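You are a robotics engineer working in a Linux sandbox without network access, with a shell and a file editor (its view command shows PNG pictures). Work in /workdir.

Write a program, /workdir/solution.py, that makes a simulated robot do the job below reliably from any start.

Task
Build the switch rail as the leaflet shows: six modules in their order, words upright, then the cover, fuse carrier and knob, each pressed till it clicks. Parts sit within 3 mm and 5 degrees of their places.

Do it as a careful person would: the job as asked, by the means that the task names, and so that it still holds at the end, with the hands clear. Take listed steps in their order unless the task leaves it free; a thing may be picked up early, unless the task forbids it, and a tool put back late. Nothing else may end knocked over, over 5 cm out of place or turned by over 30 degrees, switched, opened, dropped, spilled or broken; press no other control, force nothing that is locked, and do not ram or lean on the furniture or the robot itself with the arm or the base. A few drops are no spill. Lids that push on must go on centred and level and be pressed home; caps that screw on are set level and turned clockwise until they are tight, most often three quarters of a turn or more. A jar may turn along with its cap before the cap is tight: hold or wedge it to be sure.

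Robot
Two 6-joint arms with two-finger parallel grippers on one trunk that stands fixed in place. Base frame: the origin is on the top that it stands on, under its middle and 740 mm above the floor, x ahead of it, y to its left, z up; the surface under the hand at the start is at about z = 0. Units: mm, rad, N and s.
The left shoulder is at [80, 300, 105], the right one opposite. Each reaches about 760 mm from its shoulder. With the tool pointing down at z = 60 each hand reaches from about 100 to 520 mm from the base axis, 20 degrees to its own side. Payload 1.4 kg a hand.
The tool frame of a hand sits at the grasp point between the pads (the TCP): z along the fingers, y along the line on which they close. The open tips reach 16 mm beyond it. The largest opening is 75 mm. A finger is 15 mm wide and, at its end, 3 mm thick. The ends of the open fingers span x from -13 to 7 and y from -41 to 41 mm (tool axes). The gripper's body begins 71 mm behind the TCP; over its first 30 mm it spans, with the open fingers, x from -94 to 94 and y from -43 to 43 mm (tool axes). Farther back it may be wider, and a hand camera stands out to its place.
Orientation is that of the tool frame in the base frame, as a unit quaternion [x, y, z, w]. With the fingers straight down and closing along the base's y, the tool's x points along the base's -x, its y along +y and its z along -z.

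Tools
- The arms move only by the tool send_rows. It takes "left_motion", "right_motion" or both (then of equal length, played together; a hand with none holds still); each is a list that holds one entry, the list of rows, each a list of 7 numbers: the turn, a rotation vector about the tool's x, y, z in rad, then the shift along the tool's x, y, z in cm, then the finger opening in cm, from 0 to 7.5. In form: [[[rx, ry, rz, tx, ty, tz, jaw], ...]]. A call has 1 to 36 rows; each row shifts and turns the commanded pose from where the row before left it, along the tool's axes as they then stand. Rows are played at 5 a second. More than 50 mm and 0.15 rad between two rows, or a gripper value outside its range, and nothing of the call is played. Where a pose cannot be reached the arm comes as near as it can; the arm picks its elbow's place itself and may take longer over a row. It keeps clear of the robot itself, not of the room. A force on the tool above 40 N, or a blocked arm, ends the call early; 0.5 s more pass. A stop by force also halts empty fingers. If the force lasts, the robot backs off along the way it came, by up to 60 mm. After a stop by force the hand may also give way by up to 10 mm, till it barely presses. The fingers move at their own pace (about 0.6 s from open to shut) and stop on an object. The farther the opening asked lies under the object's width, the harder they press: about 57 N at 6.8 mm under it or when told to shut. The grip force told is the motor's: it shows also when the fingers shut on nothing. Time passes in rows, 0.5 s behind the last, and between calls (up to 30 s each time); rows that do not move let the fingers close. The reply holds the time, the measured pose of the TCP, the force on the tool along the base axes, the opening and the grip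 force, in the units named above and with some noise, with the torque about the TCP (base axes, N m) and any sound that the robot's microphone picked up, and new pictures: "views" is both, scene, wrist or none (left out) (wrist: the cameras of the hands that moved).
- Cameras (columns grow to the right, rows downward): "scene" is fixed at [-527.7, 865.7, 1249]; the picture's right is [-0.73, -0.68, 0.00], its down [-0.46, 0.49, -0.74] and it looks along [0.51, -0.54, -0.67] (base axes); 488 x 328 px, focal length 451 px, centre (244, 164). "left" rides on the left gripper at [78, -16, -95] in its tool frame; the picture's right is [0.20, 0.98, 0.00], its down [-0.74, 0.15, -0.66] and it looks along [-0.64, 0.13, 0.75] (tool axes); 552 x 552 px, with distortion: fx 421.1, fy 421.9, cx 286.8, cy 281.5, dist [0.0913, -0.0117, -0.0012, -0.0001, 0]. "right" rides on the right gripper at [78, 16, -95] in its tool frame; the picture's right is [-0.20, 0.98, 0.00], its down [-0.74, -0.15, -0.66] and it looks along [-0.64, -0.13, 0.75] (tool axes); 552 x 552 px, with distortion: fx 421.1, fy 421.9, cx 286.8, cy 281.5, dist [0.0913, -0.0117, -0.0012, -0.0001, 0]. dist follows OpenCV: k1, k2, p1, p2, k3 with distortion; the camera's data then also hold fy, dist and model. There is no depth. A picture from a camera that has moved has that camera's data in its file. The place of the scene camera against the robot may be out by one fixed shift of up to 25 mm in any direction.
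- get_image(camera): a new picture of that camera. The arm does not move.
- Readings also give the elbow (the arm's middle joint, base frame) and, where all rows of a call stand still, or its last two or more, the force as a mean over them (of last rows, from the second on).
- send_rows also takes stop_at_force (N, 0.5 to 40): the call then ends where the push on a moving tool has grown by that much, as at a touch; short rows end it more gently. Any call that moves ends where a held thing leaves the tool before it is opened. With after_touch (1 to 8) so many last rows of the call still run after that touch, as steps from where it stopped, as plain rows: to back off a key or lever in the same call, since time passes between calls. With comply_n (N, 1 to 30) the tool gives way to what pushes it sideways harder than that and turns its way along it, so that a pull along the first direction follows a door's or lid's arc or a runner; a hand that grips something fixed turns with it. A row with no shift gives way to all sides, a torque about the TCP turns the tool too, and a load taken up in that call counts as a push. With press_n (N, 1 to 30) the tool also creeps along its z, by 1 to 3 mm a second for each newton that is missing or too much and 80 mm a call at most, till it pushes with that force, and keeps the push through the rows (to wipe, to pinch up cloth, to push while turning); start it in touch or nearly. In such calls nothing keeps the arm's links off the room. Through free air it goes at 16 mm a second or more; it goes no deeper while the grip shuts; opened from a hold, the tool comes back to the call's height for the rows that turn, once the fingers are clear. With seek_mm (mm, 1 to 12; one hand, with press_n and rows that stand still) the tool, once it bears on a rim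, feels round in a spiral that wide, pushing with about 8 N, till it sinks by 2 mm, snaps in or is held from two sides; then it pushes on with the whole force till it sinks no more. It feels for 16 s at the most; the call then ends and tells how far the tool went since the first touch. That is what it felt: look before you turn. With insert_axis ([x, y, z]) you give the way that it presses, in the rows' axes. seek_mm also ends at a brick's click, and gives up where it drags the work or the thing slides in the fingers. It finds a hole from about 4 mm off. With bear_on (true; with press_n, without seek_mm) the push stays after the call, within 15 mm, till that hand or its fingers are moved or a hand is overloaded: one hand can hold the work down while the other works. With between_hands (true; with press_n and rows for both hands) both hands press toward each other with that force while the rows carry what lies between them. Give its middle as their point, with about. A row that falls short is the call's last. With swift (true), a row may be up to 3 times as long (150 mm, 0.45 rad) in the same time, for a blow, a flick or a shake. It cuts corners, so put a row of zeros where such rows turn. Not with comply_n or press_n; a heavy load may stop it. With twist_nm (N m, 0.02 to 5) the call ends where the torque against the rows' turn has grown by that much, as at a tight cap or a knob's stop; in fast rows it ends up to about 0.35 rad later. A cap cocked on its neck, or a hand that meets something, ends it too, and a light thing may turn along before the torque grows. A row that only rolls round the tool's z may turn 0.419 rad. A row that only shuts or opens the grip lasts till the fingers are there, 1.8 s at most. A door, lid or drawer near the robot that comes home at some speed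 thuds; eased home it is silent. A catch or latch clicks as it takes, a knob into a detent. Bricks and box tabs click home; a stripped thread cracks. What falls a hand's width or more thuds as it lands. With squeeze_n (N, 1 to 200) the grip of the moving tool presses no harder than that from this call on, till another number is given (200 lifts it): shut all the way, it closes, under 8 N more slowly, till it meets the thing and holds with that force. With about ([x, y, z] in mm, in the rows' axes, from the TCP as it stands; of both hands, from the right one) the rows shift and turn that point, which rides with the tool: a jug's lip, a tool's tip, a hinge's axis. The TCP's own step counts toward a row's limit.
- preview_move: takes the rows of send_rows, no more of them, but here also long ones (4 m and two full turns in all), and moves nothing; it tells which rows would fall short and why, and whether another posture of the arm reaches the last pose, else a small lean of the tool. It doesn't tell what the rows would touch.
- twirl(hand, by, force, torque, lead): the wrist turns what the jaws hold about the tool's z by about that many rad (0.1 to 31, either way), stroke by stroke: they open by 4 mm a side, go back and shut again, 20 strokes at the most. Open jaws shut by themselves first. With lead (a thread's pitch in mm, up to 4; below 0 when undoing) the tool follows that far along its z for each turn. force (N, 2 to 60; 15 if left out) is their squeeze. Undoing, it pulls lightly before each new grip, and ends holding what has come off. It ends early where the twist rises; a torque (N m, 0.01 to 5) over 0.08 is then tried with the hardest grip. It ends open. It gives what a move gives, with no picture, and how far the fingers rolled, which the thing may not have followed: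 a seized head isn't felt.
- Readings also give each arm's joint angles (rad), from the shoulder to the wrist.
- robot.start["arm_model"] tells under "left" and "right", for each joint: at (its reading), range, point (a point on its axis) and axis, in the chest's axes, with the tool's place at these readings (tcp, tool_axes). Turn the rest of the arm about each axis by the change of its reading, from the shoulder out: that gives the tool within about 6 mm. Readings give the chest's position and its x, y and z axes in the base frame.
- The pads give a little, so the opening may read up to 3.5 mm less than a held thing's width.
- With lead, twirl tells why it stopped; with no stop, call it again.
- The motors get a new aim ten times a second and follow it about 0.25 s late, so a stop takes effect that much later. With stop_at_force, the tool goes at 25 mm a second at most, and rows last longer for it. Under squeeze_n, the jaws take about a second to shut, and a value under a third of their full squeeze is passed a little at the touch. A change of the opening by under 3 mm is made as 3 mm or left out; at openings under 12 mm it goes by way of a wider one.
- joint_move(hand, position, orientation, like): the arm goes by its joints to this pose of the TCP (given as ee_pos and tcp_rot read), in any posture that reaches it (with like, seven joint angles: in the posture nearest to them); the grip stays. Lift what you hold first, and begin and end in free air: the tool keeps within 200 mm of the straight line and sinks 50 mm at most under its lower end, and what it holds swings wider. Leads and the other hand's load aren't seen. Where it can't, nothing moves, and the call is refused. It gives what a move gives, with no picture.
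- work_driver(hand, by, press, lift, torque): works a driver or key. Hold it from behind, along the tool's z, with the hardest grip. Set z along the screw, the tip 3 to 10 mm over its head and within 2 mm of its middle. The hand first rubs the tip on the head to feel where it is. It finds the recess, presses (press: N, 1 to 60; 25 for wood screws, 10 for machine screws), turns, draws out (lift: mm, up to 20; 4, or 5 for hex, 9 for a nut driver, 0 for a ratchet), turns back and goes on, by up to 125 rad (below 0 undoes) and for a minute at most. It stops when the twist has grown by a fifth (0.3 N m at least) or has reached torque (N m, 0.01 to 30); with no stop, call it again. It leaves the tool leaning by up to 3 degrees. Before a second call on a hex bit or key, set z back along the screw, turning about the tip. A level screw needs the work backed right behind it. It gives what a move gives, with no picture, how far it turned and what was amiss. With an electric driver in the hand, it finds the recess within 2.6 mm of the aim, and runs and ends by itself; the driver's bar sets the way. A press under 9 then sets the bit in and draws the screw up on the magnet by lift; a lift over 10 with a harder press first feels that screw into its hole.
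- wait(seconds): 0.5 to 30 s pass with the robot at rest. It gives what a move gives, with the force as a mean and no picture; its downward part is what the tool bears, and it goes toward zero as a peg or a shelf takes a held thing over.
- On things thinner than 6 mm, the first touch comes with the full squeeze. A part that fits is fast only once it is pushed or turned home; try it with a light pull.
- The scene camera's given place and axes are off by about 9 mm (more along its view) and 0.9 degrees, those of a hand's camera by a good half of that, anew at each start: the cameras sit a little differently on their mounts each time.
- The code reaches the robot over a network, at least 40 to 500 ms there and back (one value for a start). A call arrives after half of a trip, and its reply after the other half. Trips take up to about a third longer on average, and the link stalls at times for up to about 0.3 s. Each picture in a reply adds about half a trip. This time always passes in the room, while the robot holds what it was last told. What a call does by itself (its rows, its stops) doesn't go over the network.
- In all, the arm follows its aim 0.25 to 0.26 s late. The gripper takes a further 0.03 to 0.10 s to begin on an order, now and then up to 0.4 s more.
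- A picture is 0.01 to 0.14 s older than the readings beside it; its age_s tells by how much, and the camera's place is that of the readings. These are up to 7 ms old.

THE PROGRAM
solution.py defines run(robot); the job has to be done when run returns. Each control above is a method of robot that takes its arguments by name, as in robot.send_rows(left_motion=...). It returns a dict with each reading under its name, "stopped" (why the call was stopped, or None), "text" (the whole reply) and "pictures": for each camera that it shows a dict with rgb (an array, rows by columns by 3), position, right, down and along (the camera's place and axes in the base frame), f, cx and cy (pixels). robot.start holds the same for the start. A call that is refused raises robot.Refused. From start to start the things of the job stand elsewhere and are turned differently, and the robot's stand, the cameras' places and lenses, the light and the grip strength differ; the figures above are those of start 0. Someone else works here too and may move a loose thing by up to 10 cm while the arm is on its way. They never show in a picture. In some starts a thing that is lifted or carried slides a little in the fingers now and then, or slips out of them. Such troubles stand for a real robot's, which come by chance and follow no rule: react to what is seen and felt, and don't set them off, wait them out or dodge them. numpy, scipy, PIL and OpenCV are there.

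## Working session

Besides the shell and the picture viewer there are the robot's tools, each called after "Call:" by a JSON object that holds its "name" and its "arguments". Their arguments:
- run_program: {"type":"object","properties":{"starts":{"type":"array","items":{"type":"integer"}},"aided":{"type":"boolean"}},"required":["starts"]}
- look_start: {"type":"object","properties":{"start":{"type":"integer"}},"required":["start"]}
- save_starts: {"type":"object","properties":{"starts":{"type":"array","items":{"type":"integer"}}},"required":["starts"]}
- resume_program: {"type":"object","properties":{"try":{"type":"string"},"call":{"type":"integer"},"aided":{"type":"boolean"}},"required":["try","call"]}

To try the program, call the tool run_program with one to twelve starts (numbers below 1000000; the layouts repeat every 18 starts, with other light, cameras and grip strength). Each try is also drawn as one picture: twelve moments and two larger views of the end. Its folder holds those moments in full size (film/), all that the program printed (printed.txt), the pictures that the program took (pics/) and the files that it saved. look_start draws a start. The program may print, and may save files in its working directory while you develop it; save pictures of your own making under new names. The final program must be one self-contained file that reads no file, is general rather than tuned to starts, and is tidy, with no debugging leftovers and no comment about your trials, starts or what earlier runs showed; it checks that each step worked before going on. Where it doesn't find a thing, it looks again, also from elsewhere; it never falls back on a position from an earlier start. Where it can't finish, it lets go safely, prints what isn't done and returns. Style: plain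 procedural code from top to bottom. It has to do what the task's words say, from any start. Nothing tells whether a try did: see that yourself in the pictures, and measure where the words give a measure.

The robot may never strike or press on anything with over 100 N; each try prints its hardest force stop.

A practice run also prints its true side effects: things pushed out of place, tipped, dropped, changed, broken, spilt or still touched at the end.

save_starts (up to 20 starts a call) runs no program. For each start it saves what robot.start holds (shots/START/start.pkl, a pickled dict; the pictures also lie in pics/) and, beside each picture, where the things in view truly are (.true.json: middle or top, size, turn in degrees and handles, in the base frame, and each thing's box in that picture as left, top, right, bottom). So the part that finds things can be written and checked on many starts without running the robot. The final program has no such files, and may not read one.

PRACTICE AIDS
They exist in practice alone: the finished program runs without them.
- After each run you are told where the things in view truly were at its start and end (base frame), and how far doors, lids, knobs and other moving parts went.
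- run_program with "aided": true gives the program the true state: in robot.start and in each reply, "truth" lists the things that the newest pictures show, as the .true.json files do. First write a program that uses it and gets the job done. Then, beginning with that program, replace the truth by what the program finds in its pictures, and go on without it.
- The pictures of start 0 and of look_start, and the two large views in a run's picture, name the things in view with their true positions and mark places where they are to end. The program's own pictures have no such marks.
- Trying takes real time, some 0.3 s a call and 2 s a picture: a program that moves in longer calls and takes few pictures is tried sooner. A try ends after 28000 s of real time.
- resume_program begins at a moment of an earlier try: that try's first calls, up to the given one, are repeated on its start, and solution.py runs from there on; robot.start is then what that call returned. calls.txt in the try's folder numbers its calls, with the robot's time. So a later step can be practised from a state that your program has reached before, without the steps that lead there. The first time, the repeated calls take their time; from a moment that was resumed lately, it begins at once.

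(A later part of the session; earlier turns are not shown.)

```bash
cd /workdir/dev; sed -n 1330,1740p final.py
```

```text
def spot_parts(job, view):
    """Explains the patches in a picture that are not mat by small parts; notes those that are clear."""
    camera, free = camera_of(job, view), unexplained(job, view)
    depth, odd = mat_depth(view, camera)
    odd &= free
    job["wanted"] *= 1 - 0.85 * coverage(view, camera[None], free)[0]
    for place, distances in patches_in(view, camera, odd, depth, 0.4):
        wanted = [name for name in missing(job) if name != COVER]
        if not wanted:
            return
        around = ((distances < 40) & free)[::2, ::2]
        tints = {name: (scores_of(view, paint)[around] > -0.5).sum() for name, paint in ROCKERS.items()}
        names = [max(tints, key=tints.get), FUSE, DIMMER, CARRIER, KNOB]
        name, pose, sure, shown = identify(job, view, names, place, free, 20)
        label = name if name in wanted or name not in MODULES else wanted[0] if wanted[0] in MODULES else None
        if label in wanted and sure > 0.5 and gaps(apply(pose, MIDDLES[name]), all_blocks(job)) > 3:
            if sure > 0.55 and shown > 0.85:
                job["loose"][label] = at_rest(label, pose)
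                recognise(job, view, label, pose)
            else:
                job["wanted"] += 20 * sure ** 4 * cells_round(pose[:3, 3], 30)
        if name is not None and sure > 0.4:
            free &= ~silhouette(view, SHAPES[name], inv(camera) @ pose, 4)
        odd &= free if sure > 0.4 else distances > 25


def spot_dropped(job, view, name):
    """Looks in a picture for a part that may have come to lie in any way, also on top of other things."""
    camera, free = camera_of(job, view), unexplained(job, view)
    (depth, odd), (clashing, known_depth) = mat_depth(view, camera), out_of_place(job, view)
    odd, free, fits = odd & free | clashing, free | clashing, []
    for place, _ in islice(patches_in(view, camera, odd, np.minimum(depth, known_depth - 15), 0.25), 3):
        fits += [identify_perched(job, view, name, place, free)]
        fits += [identify(job, view, [name], place, free, 20)[1:]] if name != COVER else []
        if max(fit[1] for fit in fits) > 0.7:
            break
    fits = [fit for fit in fits if fit[1] > 0.4 and plausible(job, name, fit[0])]
    pose, sure, shown = max(fits, key=lambda fit: fit[1], default=(None, 0, 0))
    if sure > 0.55 and shown > 0.55:
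        job["loose"][name] = levelled(name, pose)
    elif fits:
        job["wanted"] += 20 * sure ** 4 * cells_round(apply(pose, MIDDLES[name]), 30)


def spot_cover(job, views):
    """Notes the cover's place if the pictures show it lying flat."""
    pose, fit = find_large(job, views, COVER, np.arange(0, 180, 3) * DEG)
    if fit > 0.3:
        job["loose"][COVER] = pose


def coverage(view, cameras, free):
    """How well (0 to 1) the camera shows each cell of the mat from each of some poses."""
    seen = apply(inv(cameras), CELLS).astype(np.float32)
    distance = np.linalg.norm(seen, axis=2)
    pixels = project(view["K"], np.maximum(seen, [-np.inf, -np.inf, 1]))
    shown = sample(cv2.erode(free.astype(np.float32), disc(15), borderValue=0), pixels)
    return shown * np.clip((460 - distance) / 120, 0, 1) * np.clip(cameras[:, 2, 3:] / distance * 5 - 2.5, 0, 1)


def explore(job, wanted, hands=HANDS):
    """A picture (or None) from where it shows most of the wanted cells; these then count for less."""
    crowd = cv2.GaussianBlur(wanted.reshape(GRID), (0, 0), 3, borderType=cv2.BORDER_CONSTANT)
    target, options = CELLS[crowd.argmax()], []
    for hand in hands:
        arm = job["arms"][hand]
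        G, q, _ = viewpoints(job, hand, target, (230, 300))
        if len(G):
            shown = coverage(arm["view"], G @ arm["mount"], arm["view"]["free"])
            worth = shown @ wanted / (1 + 0.06 * np.abs(q - angles_now(job, hand)).sum(1))
            worth *= job["dice"].uniform(0.9, 1, len(G))
            options.append((worth.max(), hand, G[worth.argmax()], shown[worth.argmax()]))
    wanted[np.linalg.norm(CELLS - target, axis=1) < 60] *= 0.7
    if not options:
        return None
    _, hand, goal, shown = max(options, key=lambda option: option[0])
    wanted *= 1 - 0.5 * shown
    try:
        park(job, OTHER[hand])
        job["arms"][hand]["jaw"] = 15
        travel(job, hand, goal)
    except Setback as why:
        return None
    wanted *= 1 - 0.6 * shown
    return look(job, hand)


def locate(job, names):
    """Looks round until these parts have been found, and then seen again close by."""
    recent, looks, searches = [], dict.fromkeys(names, 0), 0
    for _ in range(40 + 2 * len(names)):
        doubtful = [name for name in names if name in job["loose"] and name not in job["sure"]]
        if doubtful:
            name = doubtful[0]
            looks[name] += 1
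            if looks[name] % 4 == 0:
                forget(job, name, job["loose"][name][:3, 3])
                continue
            view = explore(job, sum(cells_round(job["loose"][other][:3, 3], 25) * (1 if other == name else 0.3)
                                    for other in doubtful))
        elif set(names) & set(missing(job)):
            searches += 1
            if searches == 12:
                job["dropped"] |= set(names) & set(missing(job))
                job["wanted"] = in_reach(job)
            job["wanted"] *= gaps(CELLS, furniture_blocks(job) if job["dropped"] else fixed_blocks(job)) > 0
            view = explore(job, job["wanted"])
        else:
            return
        if view is not None:
            recent = [*recent[-2:], view]
            take_stock(job, view)
            if COVER in missing(job):
                spot_cover(job, recent)
    raise Unseen("not in sight: %s" % ", ".join(name for name in names if name not in job["sure"]))


def find_rail(job):
    """Looks over the mat with both hands and calibrates them on the rail; returns the pictures."""
    views = []
    for hand in HANDS:
        wanted = in_reach(job) * (CELLS[:, 1] * job["arms"][hand]["points"][0, 1] >= 0)
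        views += filter(None, (explore(job, wanted, [hand]) for _ in range(6)))
    ahead = lambda x, y: (abs(x - 290) < 170) & (abs(y) < 300)
    fits = [find_large(job, [view], "rail", np.arange(-130, -49, 4) * DEG, ahead) for view in views]
    job["rail"], fit = max(fits, key=lambda fit: fit[1], default=(None, 0))
    if fit < 0.14:
        raise Setback("the rail is not in sight")
    calibrate_arms(job)
    for view in views:
        note_rail(job, view)
    for hand in HANDS[::-1]:
        views += study_rail(job, hand)
    return views


def survey(job):
    """Calibrates cameras and arms, and finds the rail, the things to keep clear of and the parts."""
    for hand in HANDS:
        calibrate_camera(job, hand)
    try:
        views = find_rail(job)
    except Setback:
        job["rail"], job["sightings"] = None, []
        views = find_rail(job)
    job["wanted"] = in_reach(job)
    unseen = job["wanted"] * np.prod([1 - 0.85 * coverage(view, camera_of(job, view)[None], view["free"])[0]
                                      for view in views], axis=0)
    for hand in HANDS:
        wanted = unseen * (CELLS[:, 1] * job["arms"][hand]["points"][0, 1] >= 0)
        views += filter(None, (explore(job, wanted, [hand]) for _ in range(3)))
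    find_furniture(job, views)
    job["floor"] = 35
    spot_cover(job, views)
    for view in views:
        spot_parts(job, view)


# ---------------------------------------------------------------- planning regrasps

YAWS = np.arange(24) * 15 * DEG
ACROSS = 1.42  # Swung farther inward than this, an arm comes too near the trunk.
COVER_REVERSED = frame(spin(0, np.pi), (0, 0, 8))
LEANS = [(0, 0)] + [(axis, sign * angle * DEG) for angle in (12, 28) for axis in (1, 0) for sign in (1, -1)]


def grasps_round(axis, point, width, depth, angles, cost=0.0, final=False):
    """Grasps that close along one of the part's axes at a point, the tips going depth mm past it."""
    level = [spin(2, 90 * DEG), np.eye(3), spin(1, 90 * DEG) @ spin(2, 90 * DEG)][axis] @ DOWN
    return [dict(pose=frame(spin(axis, angle * DEG) @ level @ spin(2, roll), point) @ shift(z=depth - TIP),
                 width=width, cost=cost, final=final) for angle in angles for roll in (0, np.pi)]


def grasps_of(name):
    """The ways to hold a part; with the final ones it can be pressed into its seat."""
    around, leans = np.arange(-180, 180, 7.5), np.arange(-30, 31, 15)
    if name in MODULES:
        height = corners_of(SHAPES[name])[:, 2].max()
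        return (grasps_round(1, (0, 0, 25), 32, 0, [0], final=True)
                + grasps_round(1, (0, 0, 23), 46, 6, around)
                + grasps_round(0, (0, 0, 23), 28, 6, around, 0.5)
                + grasps_round(1, (0, 0, 23), 46, -2, [*leans - 82, *leans + 82], 1.5)
                + grasps_round(2, (0, 0, height / 2), height, 4, around[::2], 1.5))
    if name == CARRIER:
        return (grasps_round(1, (0, 0, 11), 27, 0, [0], final=True)
                + grasps_round(1, (0, 0, 13), 27, 3, around, 0.3)
                + grasps_round(0, (0, 0, 13), 16, 3, around, 0.5)
                + [grasp for y in (-8, 8) for grasp in grasps_round(0, (0, y, 12.5), 16, 0, leans, 1.5)])
    if name == KNOB:
        level = (grasps_round(1, (0, 0, 6), 27, 0, [0], final=True)
                 + grasps_round(1, (0, 0, 9), 27, 3, [-30, -15, 15, 30, 180]))
        return ([dict(grasp, pose=frame(spin(2, yaw)) @ grasp["pose"]) for grasp in level for yaw in YAWS[:12]]
                + grasps_round(1, (0, 0, 9), 27, 4, around, 0.3))
    square = [grasp for x in (0, -PITCH, PITCH) for grasp in
              grasps_round(1, (x, 0, 2), 58, 0, [0], abs(x) / 30, final=True)
              + grasps_round(1, (x, 0, 3.5), 58, 0, leans / 1.5, 0.3 + abs(x) / 30)
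              + grasps_round(0, (x, 0, 3.5), 5, 0, leans / 1.5, 1 + abs(x) / 30)]
    slanted = grasps_round(0, (0, 0, 4), 5, -2.5, [-52.5, -45, -37.5, 37.5, 45, 52.5], 1)
    grasps = square + [grasp for grasp in slanted if grasp["pose"][2, 0] < 0]
    return grasps + [dict(grasp, pose=COVER_REVERSED @ grasp["pose"], final=False) for grasp in grasps]


GRASPS = {name: grasps_of(name) for name in PARTS}


def hover_over(G):
    """The tool's pose a little way back and up from G."""
    return shift(z=8) @ G @ shift(z=-27)


def grasp_costs(job, name, poses, blocks, spare=14):
    """How awkward each grasp is, by (pose of the part, hand and grasp); inf where it can't be done.

    The fingers open spare mm wider than the part.
    """
    grasps, tables = GRASPS[name], []
    held, widths = np.array([grasp["pose"] for grasp in grasps]), np.array([grasp["width"] for grasp in grasps])
    ends = np.array([apply(M, list(product((-6, 6), (-opening / 2, opening / 2), [TIP])))
                     for M, opening in zip(held, widths + spare)])
    lowest = (ends @ poses[:, 2, :3].T + poses[:, 2, 3]).min(1).T
    askew = abs(poses[:, 2, :3] @ held[:, :3, 1].T)
    i, j = np.nonzero((poses[:, 2, :3] @ held[:, :3, 2].T < -0.6) & (askew < 0.55) & (lowest > 1.4))
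    G = poses[i] @ held[j]
    for hand, arm in job["arms"].items():
        around = blocks + arm_blocks(job, OTHER[hand], PARKED)
        (q, margin), (hover_q, hover_margin) = reach(arm, G), reach(arm, hover_over(G))
        margin = np.minimum(margin, hover_margin)
        own = np.min([own_gap(arm, q, G), own_gap(arm, hover_q, hover_over(G)), 100 * (ACROSS - q[:, 0])], axis=0)
        gap = np.full(len(G), -np.inf)
        for width in np.unique(widths):
            rows = (widths[j] == width) & (margin > 0.01) & (own > -8)
            gap[rows] = clearance(G[rows], hand_balls(width + spare), around)
        rows = gap > -4
        eyes, points = apply(hover_over(G[rows]), arm["mount"][:3, 3]), G[rows, :3, 3]
        hidden = gaps(points + (eyes - points) * np.linspace(0.15, 0.7, 8)[:, None, None], blocks).min(0) < 0
        table = np.full((len(poses), len(grasps)), np.inf)
        table[i[rows], j[rows]] = (7 * np.exp(-gap[rows] / 3.5) + 8 * np.exp(-own[rows] / 9) + 2 * hidden
                                   + 4 * np.exp(-margin[rows] / 0.07) + G[rows, 2, 2] + 1)
        tables.append(table + 10 * np.maximum(askew - 0.15, 0) + [grasp["cost"] for grasp in grasps])
    return np.hstack(tables)


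def staging_poses(job, name, now, blocks):
    """Poses at free spots of the mat, at every yaw: upright, on the nearer side, and lying as now.

    Also returns how cramped each is.
    """
    grid = np.array([(x, y, 10.0) for x in range(110, 450, 15) for y in range(-450, 451, 15)])
    stretch = np.min([np.hypot(*(grid - arm["points"][0])[:, :2].T) for arm in job["arms"].values()], axis=0)
    room, spots = np.minimum(gaps(grid, blocks), 110) - abs(stretch - 290) / 4, []
    while len(spots) < 26 and room.max() > 20:
        spots.append(grid[room.argmax()] * [1, 1, 0])
        room[np.linalg.norm(grid - grid[room.argmax()], axis=1) < 55] = 0
    side = max([2] if name in (COVER, KNOB) else [1, 2], key=lambda rest: RESTS[name][rest, 2, :3] @ now[2, :3])
    rests = RESTS[name][sorted({0, nearest_rest(name, now), side})]
    poses = np.vstack([frame(spin(2, YAWS), spot) @ rest for spot in spots for rest in rests])
    outline = edge_samples([box(*np.ptp(corners_of(SHAPES[name]), axis=0)[:2], 0, 8, MAT)], 40)[0]
    gap = gaps(apply(poses, outline), blocks).min(-1)
    repeats = sum((abs(poses - old) < [0.3, 0.3, 0.3, 30]).all((1, 2)) for old in job["stages"])
    return poses, np.where(gap > 18, 3 * np.exp(-gap / 20) + 3 * repeats, np.inf)


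def seats_of(name):
    """The poses in the rail's frame at which the part is right."""
    return SEATS[name] @ frame(spin(2, [0] if name in ROCKERS else YAWS if name == KNOB else [0, np.pi]))


def across(tools):
    """Whether the fingers close across the rail, well away from the neighbours, at poses in its frame."""
    return abs(tools[..., 0, 1]) < 0.55


def releases(job, name, poses, blocks, leans):
    """The poses tipped by each lean, from which the part falls into them, and the costs of each grasp there."""
    middle = shift(*MIDDLES[name])
    steepest = np.where(poses[:, 2, 2] > 0.9, 1 if name == KNOB else 0.3, 0 if name == COVER else 1)
    tipped = np.array([poses @ middle @ frame(spin(axis, angle)) @ inv(middle) for axis, angle in leans])
    tipped[..., 2, 3] -= apply(tipped, corners_of(SHAPES[name]))[..., 2].min(-1)
    extras = [np.where(abs(angle) > steepest, np.inf, 15 * abs(angle)) for _, angle in leans]
    return tipped, np.array([in_batches(lambda some: grasp_costs(job, name, some, blocks), leaning, 96) + extra[:, None]
                             for leaning, extra in zip(tipped, extras)], np.float32)


def spare_place(job, hand):
    """A free place near the hand at which it can set down what it holds."""
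    load, tool, blocks = job["arms"][hand]["load"], tool_now(job, hand), all_blocks(job)
    poses, cramp = staging_poses(job, load["name"], tool @ load["pose"], blocks)
    cramp += np.linalg.norm(poses[:, :3, 3] - tool[:3, 3], axis=1) / 100 + job["dice"].random(len(poses))
    for leans in (LEANS[:1], LEANS):
        tipped, costs = releases(job, load["name"], poses, blocks, leans)
        costs = costs[..., load["grasp"]["number"]] + cramp
        if np.isfinite(costs.min()):
            return tipped[np.unravel_index(costs.argmin(), costs.shape)]
    raise Setback("there is no place to set the %s down" % load["name"])


def best_regrasp(job, name, first, finish, blocks, leans):
    """The cost, first grasp and next pose of the best way to the seat that sets the part down on the way."""
    poses, cramp = staging_poses(job, name, job["loose"][name], blocks)
    tipped, costs = releases(job, name, poses, blocks, leans)
    taking, putting = costs[0] + cramp[:, None] + job["failures"][name] / 2, costs.min(0) + cramp[:, None]
    regrasp = lambda to_go: np.minimum(to_go, 3 + (taking + (putting + to_go[:, None]).min(0)).min(1))
    to_go = regrasp(regrasp(regrasp((taking + finish).min(1))))
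    if name in ROCKERS and name not in job["read"]:
        upright = poses[:, 2, 2] > 0.9
        either = (to_go + np.roll(to_go.reshape(-1, len(YAWS)), len(YAWS) // 2, axis=1).ravel()) / 2
        to_go = np.where(upright, either, regrasp(regrasp(regrasp(np.where(upright, either, np.inf)))))
    ends = job["loose"][name], job["rail"] @ SEATS[name]
    way = sum(np.linalg.norm(poses[:, :3, 3] - end[:3, 3], axis=1) for end in ends)
    total = 3 + first + putting + (to_go + way / 500)[:, None]
    spot, choice = np.unravel_index(total.argmin(), total.shape)
    return total[spot, choice], choice, tipped[costs[:, spot, choice].argmin(), spot]


def plan(job, name, aside=False):
    """The next step of the best way to seat the part: hand, grasp, and where to put it (None: its seat).

    With aside, the part is to be set down first in any case. Returns None if there is no way.
    """
    pose, blocks, grasps = job["loose"][name], all_blocks(job, name), GRASPS[name]
    fit = across(seats_of(name)[:, None] @ [grasp["pose"] for grasp in grasps]) & [grasp["final"] for grasp in grasps]
    seating = grasp_costs(job, name, job["rail"] @ seats_of(name), furniture_blocks(job))
    finish = np.where(np.tile(fit, 2), seating, np.inf).min(0)
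    wide, narrow = (grasp_costs(job, name, pose[None], blocks, spare)[0] for spare in (14, 7))
    first = np.minimum(wide, narrow + 1) + job["failures"][name]
    ways = [(np.inf if aside else (first + finish).min(), (first + finish).argmin(), None)]
    for leans, enough in ((LEANS[:1], 3), (LEANS, 15)):
        if min(way[0] for way in ways) > first.min() + enough:
            ways.append(best_regrasp(job, name, first, finish, blocks, leans))
    cost, choice, target = min(ways, key=lambda way: way[0])
    if np.isinf(cost):
        return None
    grasp = grasps[choice % len(grasps)]
    opening = grasp["width"] + (14 if wide[choice] <= narrow[choice] + 1 else 7)
    return HANDS[choice // len(grasps)], dict(grasp, opening=opening, number=choice), target


def next_step(job, name):
    """The part to take next, and how: the part itself or, if it is hemmed in, a neighbour."""
    step = plan(job, name)
    if step is not None:
        return name, *step
    points = apply(job["loose"][name], edge_samples(SHAPES[name], 15)[0])
    distance = lambda other: gaps(points, [block(job["loose"][other], SHAPES[other])]).min()
    for other in sorted(set(job["loose"]) - {name}, key=distance):
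        step = plan(job, other, aside=True) if distance(other) < 40 else None
        if step is not None:
            return other, *step
    job["sure"].discard(name)
    raise Setback("there is no way to take the %s where it lies" % name)


def blame(job, name, grasp, cost):
    """Makes a grasp that has failed, and those like it, cost more for that hand."""
    alike = [np.trace(other["pose"][:3, :3] @ grasp["pose"][:3, :3].T) for other in GRASPS[name]]
    failures = job["failures"][name].reshape(2, -1)
    failures[grasp["number"] // len(alike)] += cost * np.clip(2 * np.array(alike) - 5, 0, 1)


# ---------------------------------------------------------------- picking and putting down

HELD_FAST = np.array([0.15, 0.1, 0.15, 0.001, 0.001, 0.002])
SLIPPED = np.array([5, 0.3, 5, 0.01, 0.2, 0.02])
REVERSED = {**dict.fromkeys(ROCKERS, HALF_TURN), KNOB: frame(spin(0, np.pi), (0, 0, 18))}


def read_face(job, view, name, pose):
    """Looks for a rocker's word or the knob's bore: 1 if the pose has it right, -1 if reversed, 0 if unclear."""
    M = inv(camera_of(job, view)) @ pose
    side = -1 if name == KNOB and inv(M)[2, 3] < 0 else 1
    M = (M if side > 0 else M @ REVERSED[name]) @ shift(z=corners_of(SHAPES[name])[:, 2].max())
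    eye = inv(M)[:3, 3]
    xs, ys = np.meshgrid(np.arange(-7.5, 7.6, 0.25), np.arange(-11, 11.1, 0.25))
    pixels = project(view["K"], apply(M, np.dstack([xs, ys, 0 * xs])))
    if eye[2] / size(eye) ** 2 < 0.5 / 230 or sample(view["free"].astype(np.float32), pixels).min() < 0.9:
        return 0
    face = tones_at(view, pixels)[..., 0]
    ink = abs(face - cv2.GaussianBlur(face, (0, 0), 5))
    if name == KNOB:
        spot = cv2.GaussianBlur(ink, (0, 0), 4)[np.hypot(xs, ys) < 5].max() / (np.median(ink) + 0.5)
        return side * (int(spot < 3) - int(spot > 4))
    below, above = (ink[(abs(xs) > 3) & (abs(xs) < 6.5) & (abs(ys - y) < 3)].mean() for y in (-6, 6))
    return int(below > 1.8 * above) - int(above > 1.8 * below)


def track(job, view, name, old, span=20):
    """The part's pose as this picture shows it, if it is still near its old one."""
    pose, sure, shown = find_near(job, view, name, old, span)
    if shown <= 0.3:
        job["sure"].discard(name)
        raise Setback("the %s is hidden from this side" % name)
    if sure <= 0.35:
        forget(job, name, old[:3, 3])
        raise Lost("the %s is not where it was" % name)
    if size(offset(old, pose)[3:]) > 0.35:
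        raise Lost("the %s lies differently" % name)
    if recognise(job, view, name, pose) != name:
        raise Lost("that is not the %s" % name)
    way = read_face(job, view, name, pose) if name in REVERSED else 0
    if way:
        job["read"].add(name)
    if way < 0:
        job["loose"][name] = job["loose"][name] @ REVERSED[name]
        raise Lost("the %s lies the other way round" % name)
    return pose


def fit_load(job, view, start, slack, spans=(12, 8, 5, 3, 2)):
    """Fits the edges of the held part, in the tool's frame."""
    arm = job["arms"][view["hand"]]
    name = arm["load"]["name"]
```

```bash
cd /workdir/dev; sed -n 1740,2091p final.py
```

```text
    name = arm["load"]["name"]
    return fit_edges([(view, arm["mount"], SHAPES[name], view["free"], ())], start, MIDDLES[name], slack, spans,
                     3 if name == COVER else 1.2)


def see_load(job, view):
    """Finds how the part lies in the fingers, allowing for a turn only if the picture asks for it."""
    arm = job["arms"][view["hand"]]
    load = arm["load"]
    fits = [fit_load(job, view, load["pose"], slack) for slack in (HELD_FAST, SLIPPED)]
    if max(edges for _, edges in fits) < 0.65:
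        down = -true_tool(arm, view["q"])[2, :3]
        starts = [nudge(load["pose"], np.r_[down * drop, 0, angle * DEG, 0], np.array([0, 0, 10]))
                  for drop in (0, 4, 8) for angle in (-16, -8, 0, 8, 16)]
        fits += [fit_load(job, view, start, SLIPPED) for start in starts]
    pose, edges = max(fits, key=lambda fit: fit[1] + 0.08 * (fit is fits[0]))
    paints = paint_agreement(view, arm["mount"], SHAPES[load["name"]], pose, view["free"])[1]
    if edges * np.sqrt(paints) < 0.35 or abs(view["opening"] - load["width"]) > 3:
        raise Setback("the %s does not lie in the fingers as it should" % load["name"])
    load["pose"], load["edges"] = pose, edges


def load_steady(job, view):
    """Whether the part still lies in the fingers as last seen, whatever is behind it."""
    load = job["arms"][view["hand"]]["load"]
    pose, edges = fit_load(job, view, load["pose"], HELD_FAST / 4, (3, 2))
    return edges > 0.55 * load["edges"] and size(offset(load["pose"], pose, MIDDLES[load["name"]])[:3]) < 0.9


def settle(job, hand, goal, tolerance=1.0):
    """Glides to the goal and makes up for the joints' friction."""
    for _ in range(4):
        if not glide(job, hand, goal, stop_at_force=15):
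            raise Setback("the %s hand met something" % hand)
        miss = offset(tool_now(job, hand), goal)
        if size(miss[:3]) < tolerance and size(miss[3:]) < 0.015:
            return
    if size(miss[:3]) > 3:
        raise Setback("the %s hand does not get there" % hand)


def pick(job, hand, name, grasp):
    """Steers the open fingers round the part by sight, shuts them and lifts it a little."""
    arm = job["arms"][hand]
    park(job, OTHER[hand])
    arm["jaw"] = grasp["opening"]
    pose = planned = job["loose"][name]
    travel(job, hand, hover_over(pose @ grasp["pose"]))
    for _ in range(3):
        view = look(job, hand)
        pose = track(job, view, name, pose)
        goal, change = pose @ grasp["pose"], offset(planned, pose, MIDDLES[name])
        if size(change[:2]) > 10 or size(change[3:]) > 0.1:
            costs = grasp_costs(job, name, job["loose"][name][None], all_blocks(job, name), 7)
            if np.isinf(costs[0, grasp["number"]]):
                raise Lost("the %s has to be taken in another way" % name)
        miss = offset(tool_now(job, hand), hover_over(goal))
        if size(miss[:3]) < 3.5 and size(miss[3:]) < 0.04:
            break
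        glide(job, hand, hover_over(goal), stop_at_force=20)
    take_stock(job, view, name)
    if name not in job["loose"] or clearance(goal, hand_balls(grasp["opening"]), part_blocks(job, name)) < -6:
        raise Setback("something is in the way of taking the %s" % name)
    settle(job, hand, goal, 1.5)
    view = look(job, hand)
    if refine(job, view, name, pose)[2] > 0.4:
        pose = track(job, view, name, pose, 5)
    if size(offset(tool_now(job, hand), pose @ grasp["pose"])[:3]) > 1.3:
        settle(job, hand, pose @ grasp["pose"], 1.2)
    if grasp["final"] and name in REVERSED and name not in job["read"]:
        raise Setback("it does not show which way round the %s lies" % name)
    if grasp["final"] and name in MODULES:
        arm["jaw"] = grasp["width"] + 7
        send(job, hand, still(job, hand, 5), press_n=3)
    held = inv(tool_now(job, hand)) @ pose
    width = set_jaw(job, hand, 0)
    if not -4 < width - grasp["width"] < 2:
        set_jaw(job, hand, grasp["opening"])
        raise Setback("the fingers did not close properly on the %s" % name)
    squared = offset(held, inv(grasp["pose"]), -held[:3, :3].T @ held[:3, 3]) * [0, 1, 0, 1, 0, 1]
    arm["load"] = dict(name=name, pose=nudge(held, squared, np.zeros(3)), width=width, grasp=grasp)
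    del job["loose"][name]
    if not glide(job, hand, hover_over(tool_now(job, hand))) or abs(width_now(job, hand) - width) > 3:
        raise Setback("the %s did not come along" % name)


def let_go(job, hand, pose):
    """Opens the fingers from the part, which stays at the pose, and draws them back."""
    arm = job["arms"][hand]
    set_jaw(job, hand, arm["load"]["grasp"]["width"] + 14)
    job["loose"][arm["load"]["name"]], arm["load"] = pose, None
    glide(job, hand, hover_over(tool_now(job, hand)))


def lower(job, hand, target):
    """Lowers the held part until it touches the mat at the target pose, and lets go."""
    load = job["arms"][hand]["load"]
    goal = target @ inv(load["pose"])
    for _ in range(2):
        if not glide(job, hand, shift(z=8) @ goal, stop_at_force=12):
            break
    else:
        glide(job, hand, shift(z=-9) @ goal, stop_at_force=6)
    pose = tool_now(job, hand) @ load["pose"]
    if not job["reply"]["stopped"] and (pose - target)[2, 3] > 3:
        raise Setback("the %s hand does not get down to the mat" % hand)
    let_go(job, hand, at_rest(load["name"], shift(*(pose - target)[:2, 3]) @ target))


def put_down(job, hand, target):
    """Carries the held part to a pose on the mat, sets it down and looks at it."""
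    load = job["arms"][hand]["load"]
    travel(job, hand, hover_over(target @ inv(load["pose"])))
    view = look(job, hand)
    see_load(job, view)
    take_stock(job, view)
    if gaps(apply(target, edge_samples(SHAPES[load["name"]], 15)[0]), part_blocks(job)).min() < 6:
        raise Setback("the place for the %s is not free" % load["name"])
    lower(job, hand, target)
    track(job, look(job, hand), load["name"], job["loose"][load["name"]])


def back_off(job, hand):
    """After a setback: notes whether the hand has lost its part, and lifts the hand clear."""
    arm = job["arms"][hand]
    if send(job, hand, still(job, hand, 3))["stopped"]:
        send(job, hand, still(job, hand, 3))
    if arm["load"] is not None and width_now(job, hand) < min(arm["load"]["width"] - 2, 4):
        forget(job, arm["load"]["name"], tool_now(job, hand)[:3, 3])
        job["dropped"].add(arm["load"]["name"])
        job["failures"][arm["load"]["name"]][:] = 0
        arm["load"] = None
    if tool_now(job, hand)[2, 3] < 110:
        glide(job, hand, hover_over(tool_now(job, hand)), stop_at_force=30)


def empty_hands(job):
    """Sets down on a free spot whatever a hand still holds."""
    for hand, arm in job["arms"].items():
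        if arm["load"] is not None:
            target = spare_place(job, hand)
            travel(job, hand, shift(z=10) @ hover_over(target @ inv(arm["load"]["pose"])))
            lower(job, hand, target)


# ---------------------------------------------------------------- pressing parts home

# How far each part sinks from the mouth of its seat; the opening and height at which the tips press on it.
DEPTHS = {**dict.fromkeys(MODULES, 22), COVER: 9, CARRIER: 8, KNOB: 12}
SHOULDERS = {**dict.fromkeys(MODULES, (37, 24)), COVER: (44, 8), CARRIER: (12, 19), KNOB: (12, 18)}


def see_seat(job, view, name, part, rail):
    """The rail's pose as a close picture shows it round the part, which is at the pose `part`."""
    camera = camera_of(job, view)
    free = view["free"] & ~silhouette(view, SHAPES[name], inv(camera) @ part, 7)
    mouth = SEATS[name][:3, 3] + [0, 0, DEPTHS[name]]
    pose, agreement = fit_edges([(view, camera, rail_pieces(job), free, ())], rail, mouth,
                                np.r_[4, 4, 4, [0.02] * 3], (16, 12, 8, 5, 3, 2), 2)
    if agreement < 0.5:
        raise Setback("the seat of the %s does not show clearly" % name)
    return pose


def feel_in(job, hand, name, seat):
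    """Lowers the part lightly, aiming anew after each miss, until it sinks into the seat (a pose as seen)."""
    held, depth = job["arms"][hand]["load"]["pose"], DEPTHS[name]
    places = np.dstack(np.meshgrid(*[np.arange(-3, 3.1, 0.25)] * 2))
    belief = np.exp(-np.linalg.norm(places, axis=2) / 0.6)
    where = lambda: (inv(seat) @ tool_now(job, hand) @ held)[:3, 3]
    for _ in range(6):
        aim = places.reshape(-1, 2)[cv2.GaussianBlur(belief, (0, 0), 2).argmax()]
        for height in (4.5, 3, 1.5):
            glide(job, hand, seat @ shift(*aim, depth + height) @ inv(held))
        send(job, hand, still(job, hand, 6), press_n=5)
        if where()[2] < (depth + 0.3 if name == CARRIER else 0.85 * depth - 0.5):
            send(job, hand, still(job, hand, 8), press_n=12 if name == CARRIER else 8)
            if where()[2] < 0.6 * depth:
                return True
        belief *= 1 - 0.85 * np.exp(-np.square(places - where()[:2]).sum(2) / 0.8)
    glide(job, hand, seat @ shift(z=38) @ inv(held))
    return False


def enter(job, hand, name):
    """Steers the held part into the mouth of its seat; returns the rail's pose as seen, and the seat in it."""
    arm, rail = job["arms"][hand], job["rail"]
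    load, seats = arm["load"], seats_of(name)
    seats = seats[across(seats @ inv(load["pose"]))]
    q, margin = reach(arm, shift(z=38) @ rail @ seats @ inv(load["pose"]))
    seat = seats[(np.minimum(margin, 0.4) + np.minimum(room_gauge(job, hand)(q).min(1), 10) / 100).argmax()]
    above = lambda height, aside=0: rail @ shift(0, aside, height) @ seat @ inv(load["pose"])
    for _ in range(5):
        sides = np.array([above(38, aside) for aside in (-75, 75)])
        q, margin = reach(arm, sides)
        ease = np.minimum(margin, 0.2) * 5 + np.minimum(room_gauge(job, hand)(q).min(1), 12) / 10
        travel(job, hand, sides[(ease - np.abs(q - angles_now(job, hand)).max(1) / 2).argmax()])
        see_load(job, look(job, hand))
        for height in (38, 20 if name == COVER else DEPTHS[name] + 5):
            if not glide(job, hand, above(height), 25):
                raise Setback("the %s hand was stopped on its way to the seat" % hand)
            view = look(job, hand)
            if not load_steady(job, view):
                glide(job, hand, above(38))
                break
            if height == 38 or name != COVER:
                rail = see_seat(job, view, name, tool_now(job, hand) @ load["pose"], rail)
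        else:
            if feel_in(job, hand, name, rail @ seat):
                return rail, seat
    raise Setback("the %s does not go into its seat" % name)


def press(job, hand, clicks):
    """Presses down, harder and harder, until there have been more than so many clicks."""
    for force in (20, 30):
        if job["clicks"] <= clicks:
            send(job, hand, still(job, hand, 10), press_n=force)
    if job["clicks"] <= clicks:
        send(job, hand, [[0, 0, 0, 0, 0, 0.12, job["arms"][hand]["jaw"] / 10]] * 20)


def see_in_seat(job, hand, name, rail, seat):
    """How high a part that was let go stands above its seat, or None if it does not show in it."""
    view = look(job, hand)
    try:
        rail = see_seat(job, view, name, rail @ seat, rail)
    except Setback:
        return None
    sight = (view, camera_of(job, view), SHAPES[name], view["free"], moved(rail_pieces(job), rail))
    fits = [fit_edges([sight], rail @ shift(z=z) @ seat, MIDDLES[name], np.r_[0.05, 0.05, 4, [0.002] * 3],
                      (8, 5, 3, 2), 1.5) for z in np.arange(0, DEPTHS[name] + 3, 3)]
    pose, edges = max(fits, key=lambda fit: fit[1] + 0.05 * (fit is fits[0]))
    return (inv(rail) @ pose - seat)[2, 3] if edges > 0.35 else None


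def press_on_top(job, hand, name, seat, grip, clicks):
    """Presses with the fingertips, turned as in the grip, on a part in its seat; returns how high it stays."""
    opening, height = SHOULDERS[name]
    goal = seat @ frame(grip[:3, :3], (0, 0, height + TIP))
    set_jaw(job, hand, opening)
    settle(job, hand, shift(z=DEPTHS[name] + 2) @ goal)
    send(job, hand, still(job, hand, 12), press_n=5)
    press(job, hand, clicks)
    height = (tool_now(job, hand) - goal)[2, 3]
    glide(job, hand, hover_over(goal))
    return height


def reverse_cover(job, hand):
    """Sets the cover down and notes that it lies upside down: its faces look alike, but only one way up clicks."""
    back_off(job, hand)
    empty_hands(job)
    if COVER in job["loose"]:
        job["loose"][COVER] = job["loose"][COVER] @ COVER_REVERSED


def insert(job, hand, name):
    """Puts the held part in its seat and presses it till it has clicked and sits home."""
    load, clicks = job["arms"][hand]["load"], job["clicks"]
    rail, seat = enter(job, hand, name)
    if name in MODULES:
        set_jaw(job, hand, SHOULDERS[name][0])
    press(job, hand, clicks)
    height = (inv(rail) @ tool_now(job, hand) @ load["pose"] - seat)[2, 3]
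    if job["clicks"] <= clicks and name not in MODULES:
        if name == COVER and height < 2:
            reverse_cover(job, hand)
        raise Setback("the %s does not click" % name)
    send(job, hand, still(job, hand, 4), press_n=3)
    let_go(job, hand, job["rail"] @ shift(z=max(0, height + 3)) @ seat)
    job["dropped"].add(name)
    seen = see_in_seat(job, hand, name, rail, seat)
    for _ in range(3):
        if job["clicks"] <= clicks and seen is not None:
            height = press_on_top(job, hand, name, rail @ seat, load["grasp"]["pose"], clicks)
            seen = see_in_seat(job, hand, name, rail, seat)
    clicked, felt_home, seen_home = job["clicks"] > clicks, height < 2, seen is not None and seen < 1.5
    if np.count_nonzero([clicked, felt_home, seen_home]) < 2:
        raise Setback("the %s has not gone home" % name)
    del job["loose"][name]
    job["seated"].append(name)
    job["dropped"].discard(name)


# ---------------------------------------------------------------- the job

def new_job(robot):
    """What is known to begin with; until the leaflet is found, it may stand anywhere ahead of the hands."""
    job = dict(robot=robot, reply=robot.start, arms={hand: read_arm(robot.start, hand) for hand in HANDS},
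               rail=None, sightings=[], doubt=None, loose={}, seated=[], clicks=0, read=set(),
               sure=set(), dropped=set(), wanted=None, stages=[],
               failures={name: np.zeros(2 * len(GRASPS[name])) for name in PARTS},
               floor=70, dice=np.random.default_rng(0))
    front = 30 + max(tool_now(job, hand)[0, 3] for hand in HANDS)
    job["furniture"] = [("leaflet", frame(spin(2, -90 * DEG), (front, y, 0))) for y in (-600, -300, 0, 300, 600)]
    return job


def fit_part(job, name):
    """Finds a part, regrasps it as needed and seats it, starting afresh after each setback."""
    job["stages"] = []
    for _ in range(30):
        grasp = None
        try:
            empty_hands(job)
            locate(job, [name])
            taken, hand, grasp, target = next_step(job, name)
            pick(job, hand, taken, grasp)
            if target is None:
                insert(job, hand, name)
                return
            job["stages"].append(target)
            put_down(job, hand, target)
            job["failures"][taken] /= 2
        except Unseen:
            raise
        except Setback as why:
            print("Trying again: %s." % why)
            if grasp is not None:
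                blame(job, taken, grasp, 0.4 if isinstance(why, Lost) else 2.5)
            for hand in HANDS:
                back_off(job, hand)
    raise Setback("the %s could not be fitted" % name)


def withdraw(job):
    """Leaves both hands empty and away from the rail."""
    for _ in range(4):
        try:
            empty_hands(job)
            for hand in HANDS:
                park(job, hand)
            return
        except (Setback, job["robot"].Refused):
            for hand in HANDS:
                back_off(job, hand)


def run(robot):
    """Fits the parts in the leaflet's order and tells how far it got."""
    job = new_job(robot)
    try:
        survey(job)
        locate(job, PARTS)
        for name in PARTS:
            fit_part(job, name)
    except (Setback, robot.Refused) as why:
        print("Giving up: %s." % why)
    withdraw(job)
    left = [name for name in PARTS if name not in job["seated"]]
    print("Not fitted: %s." % ", ".join(left) if left else "All nine parts are fitted.")
```

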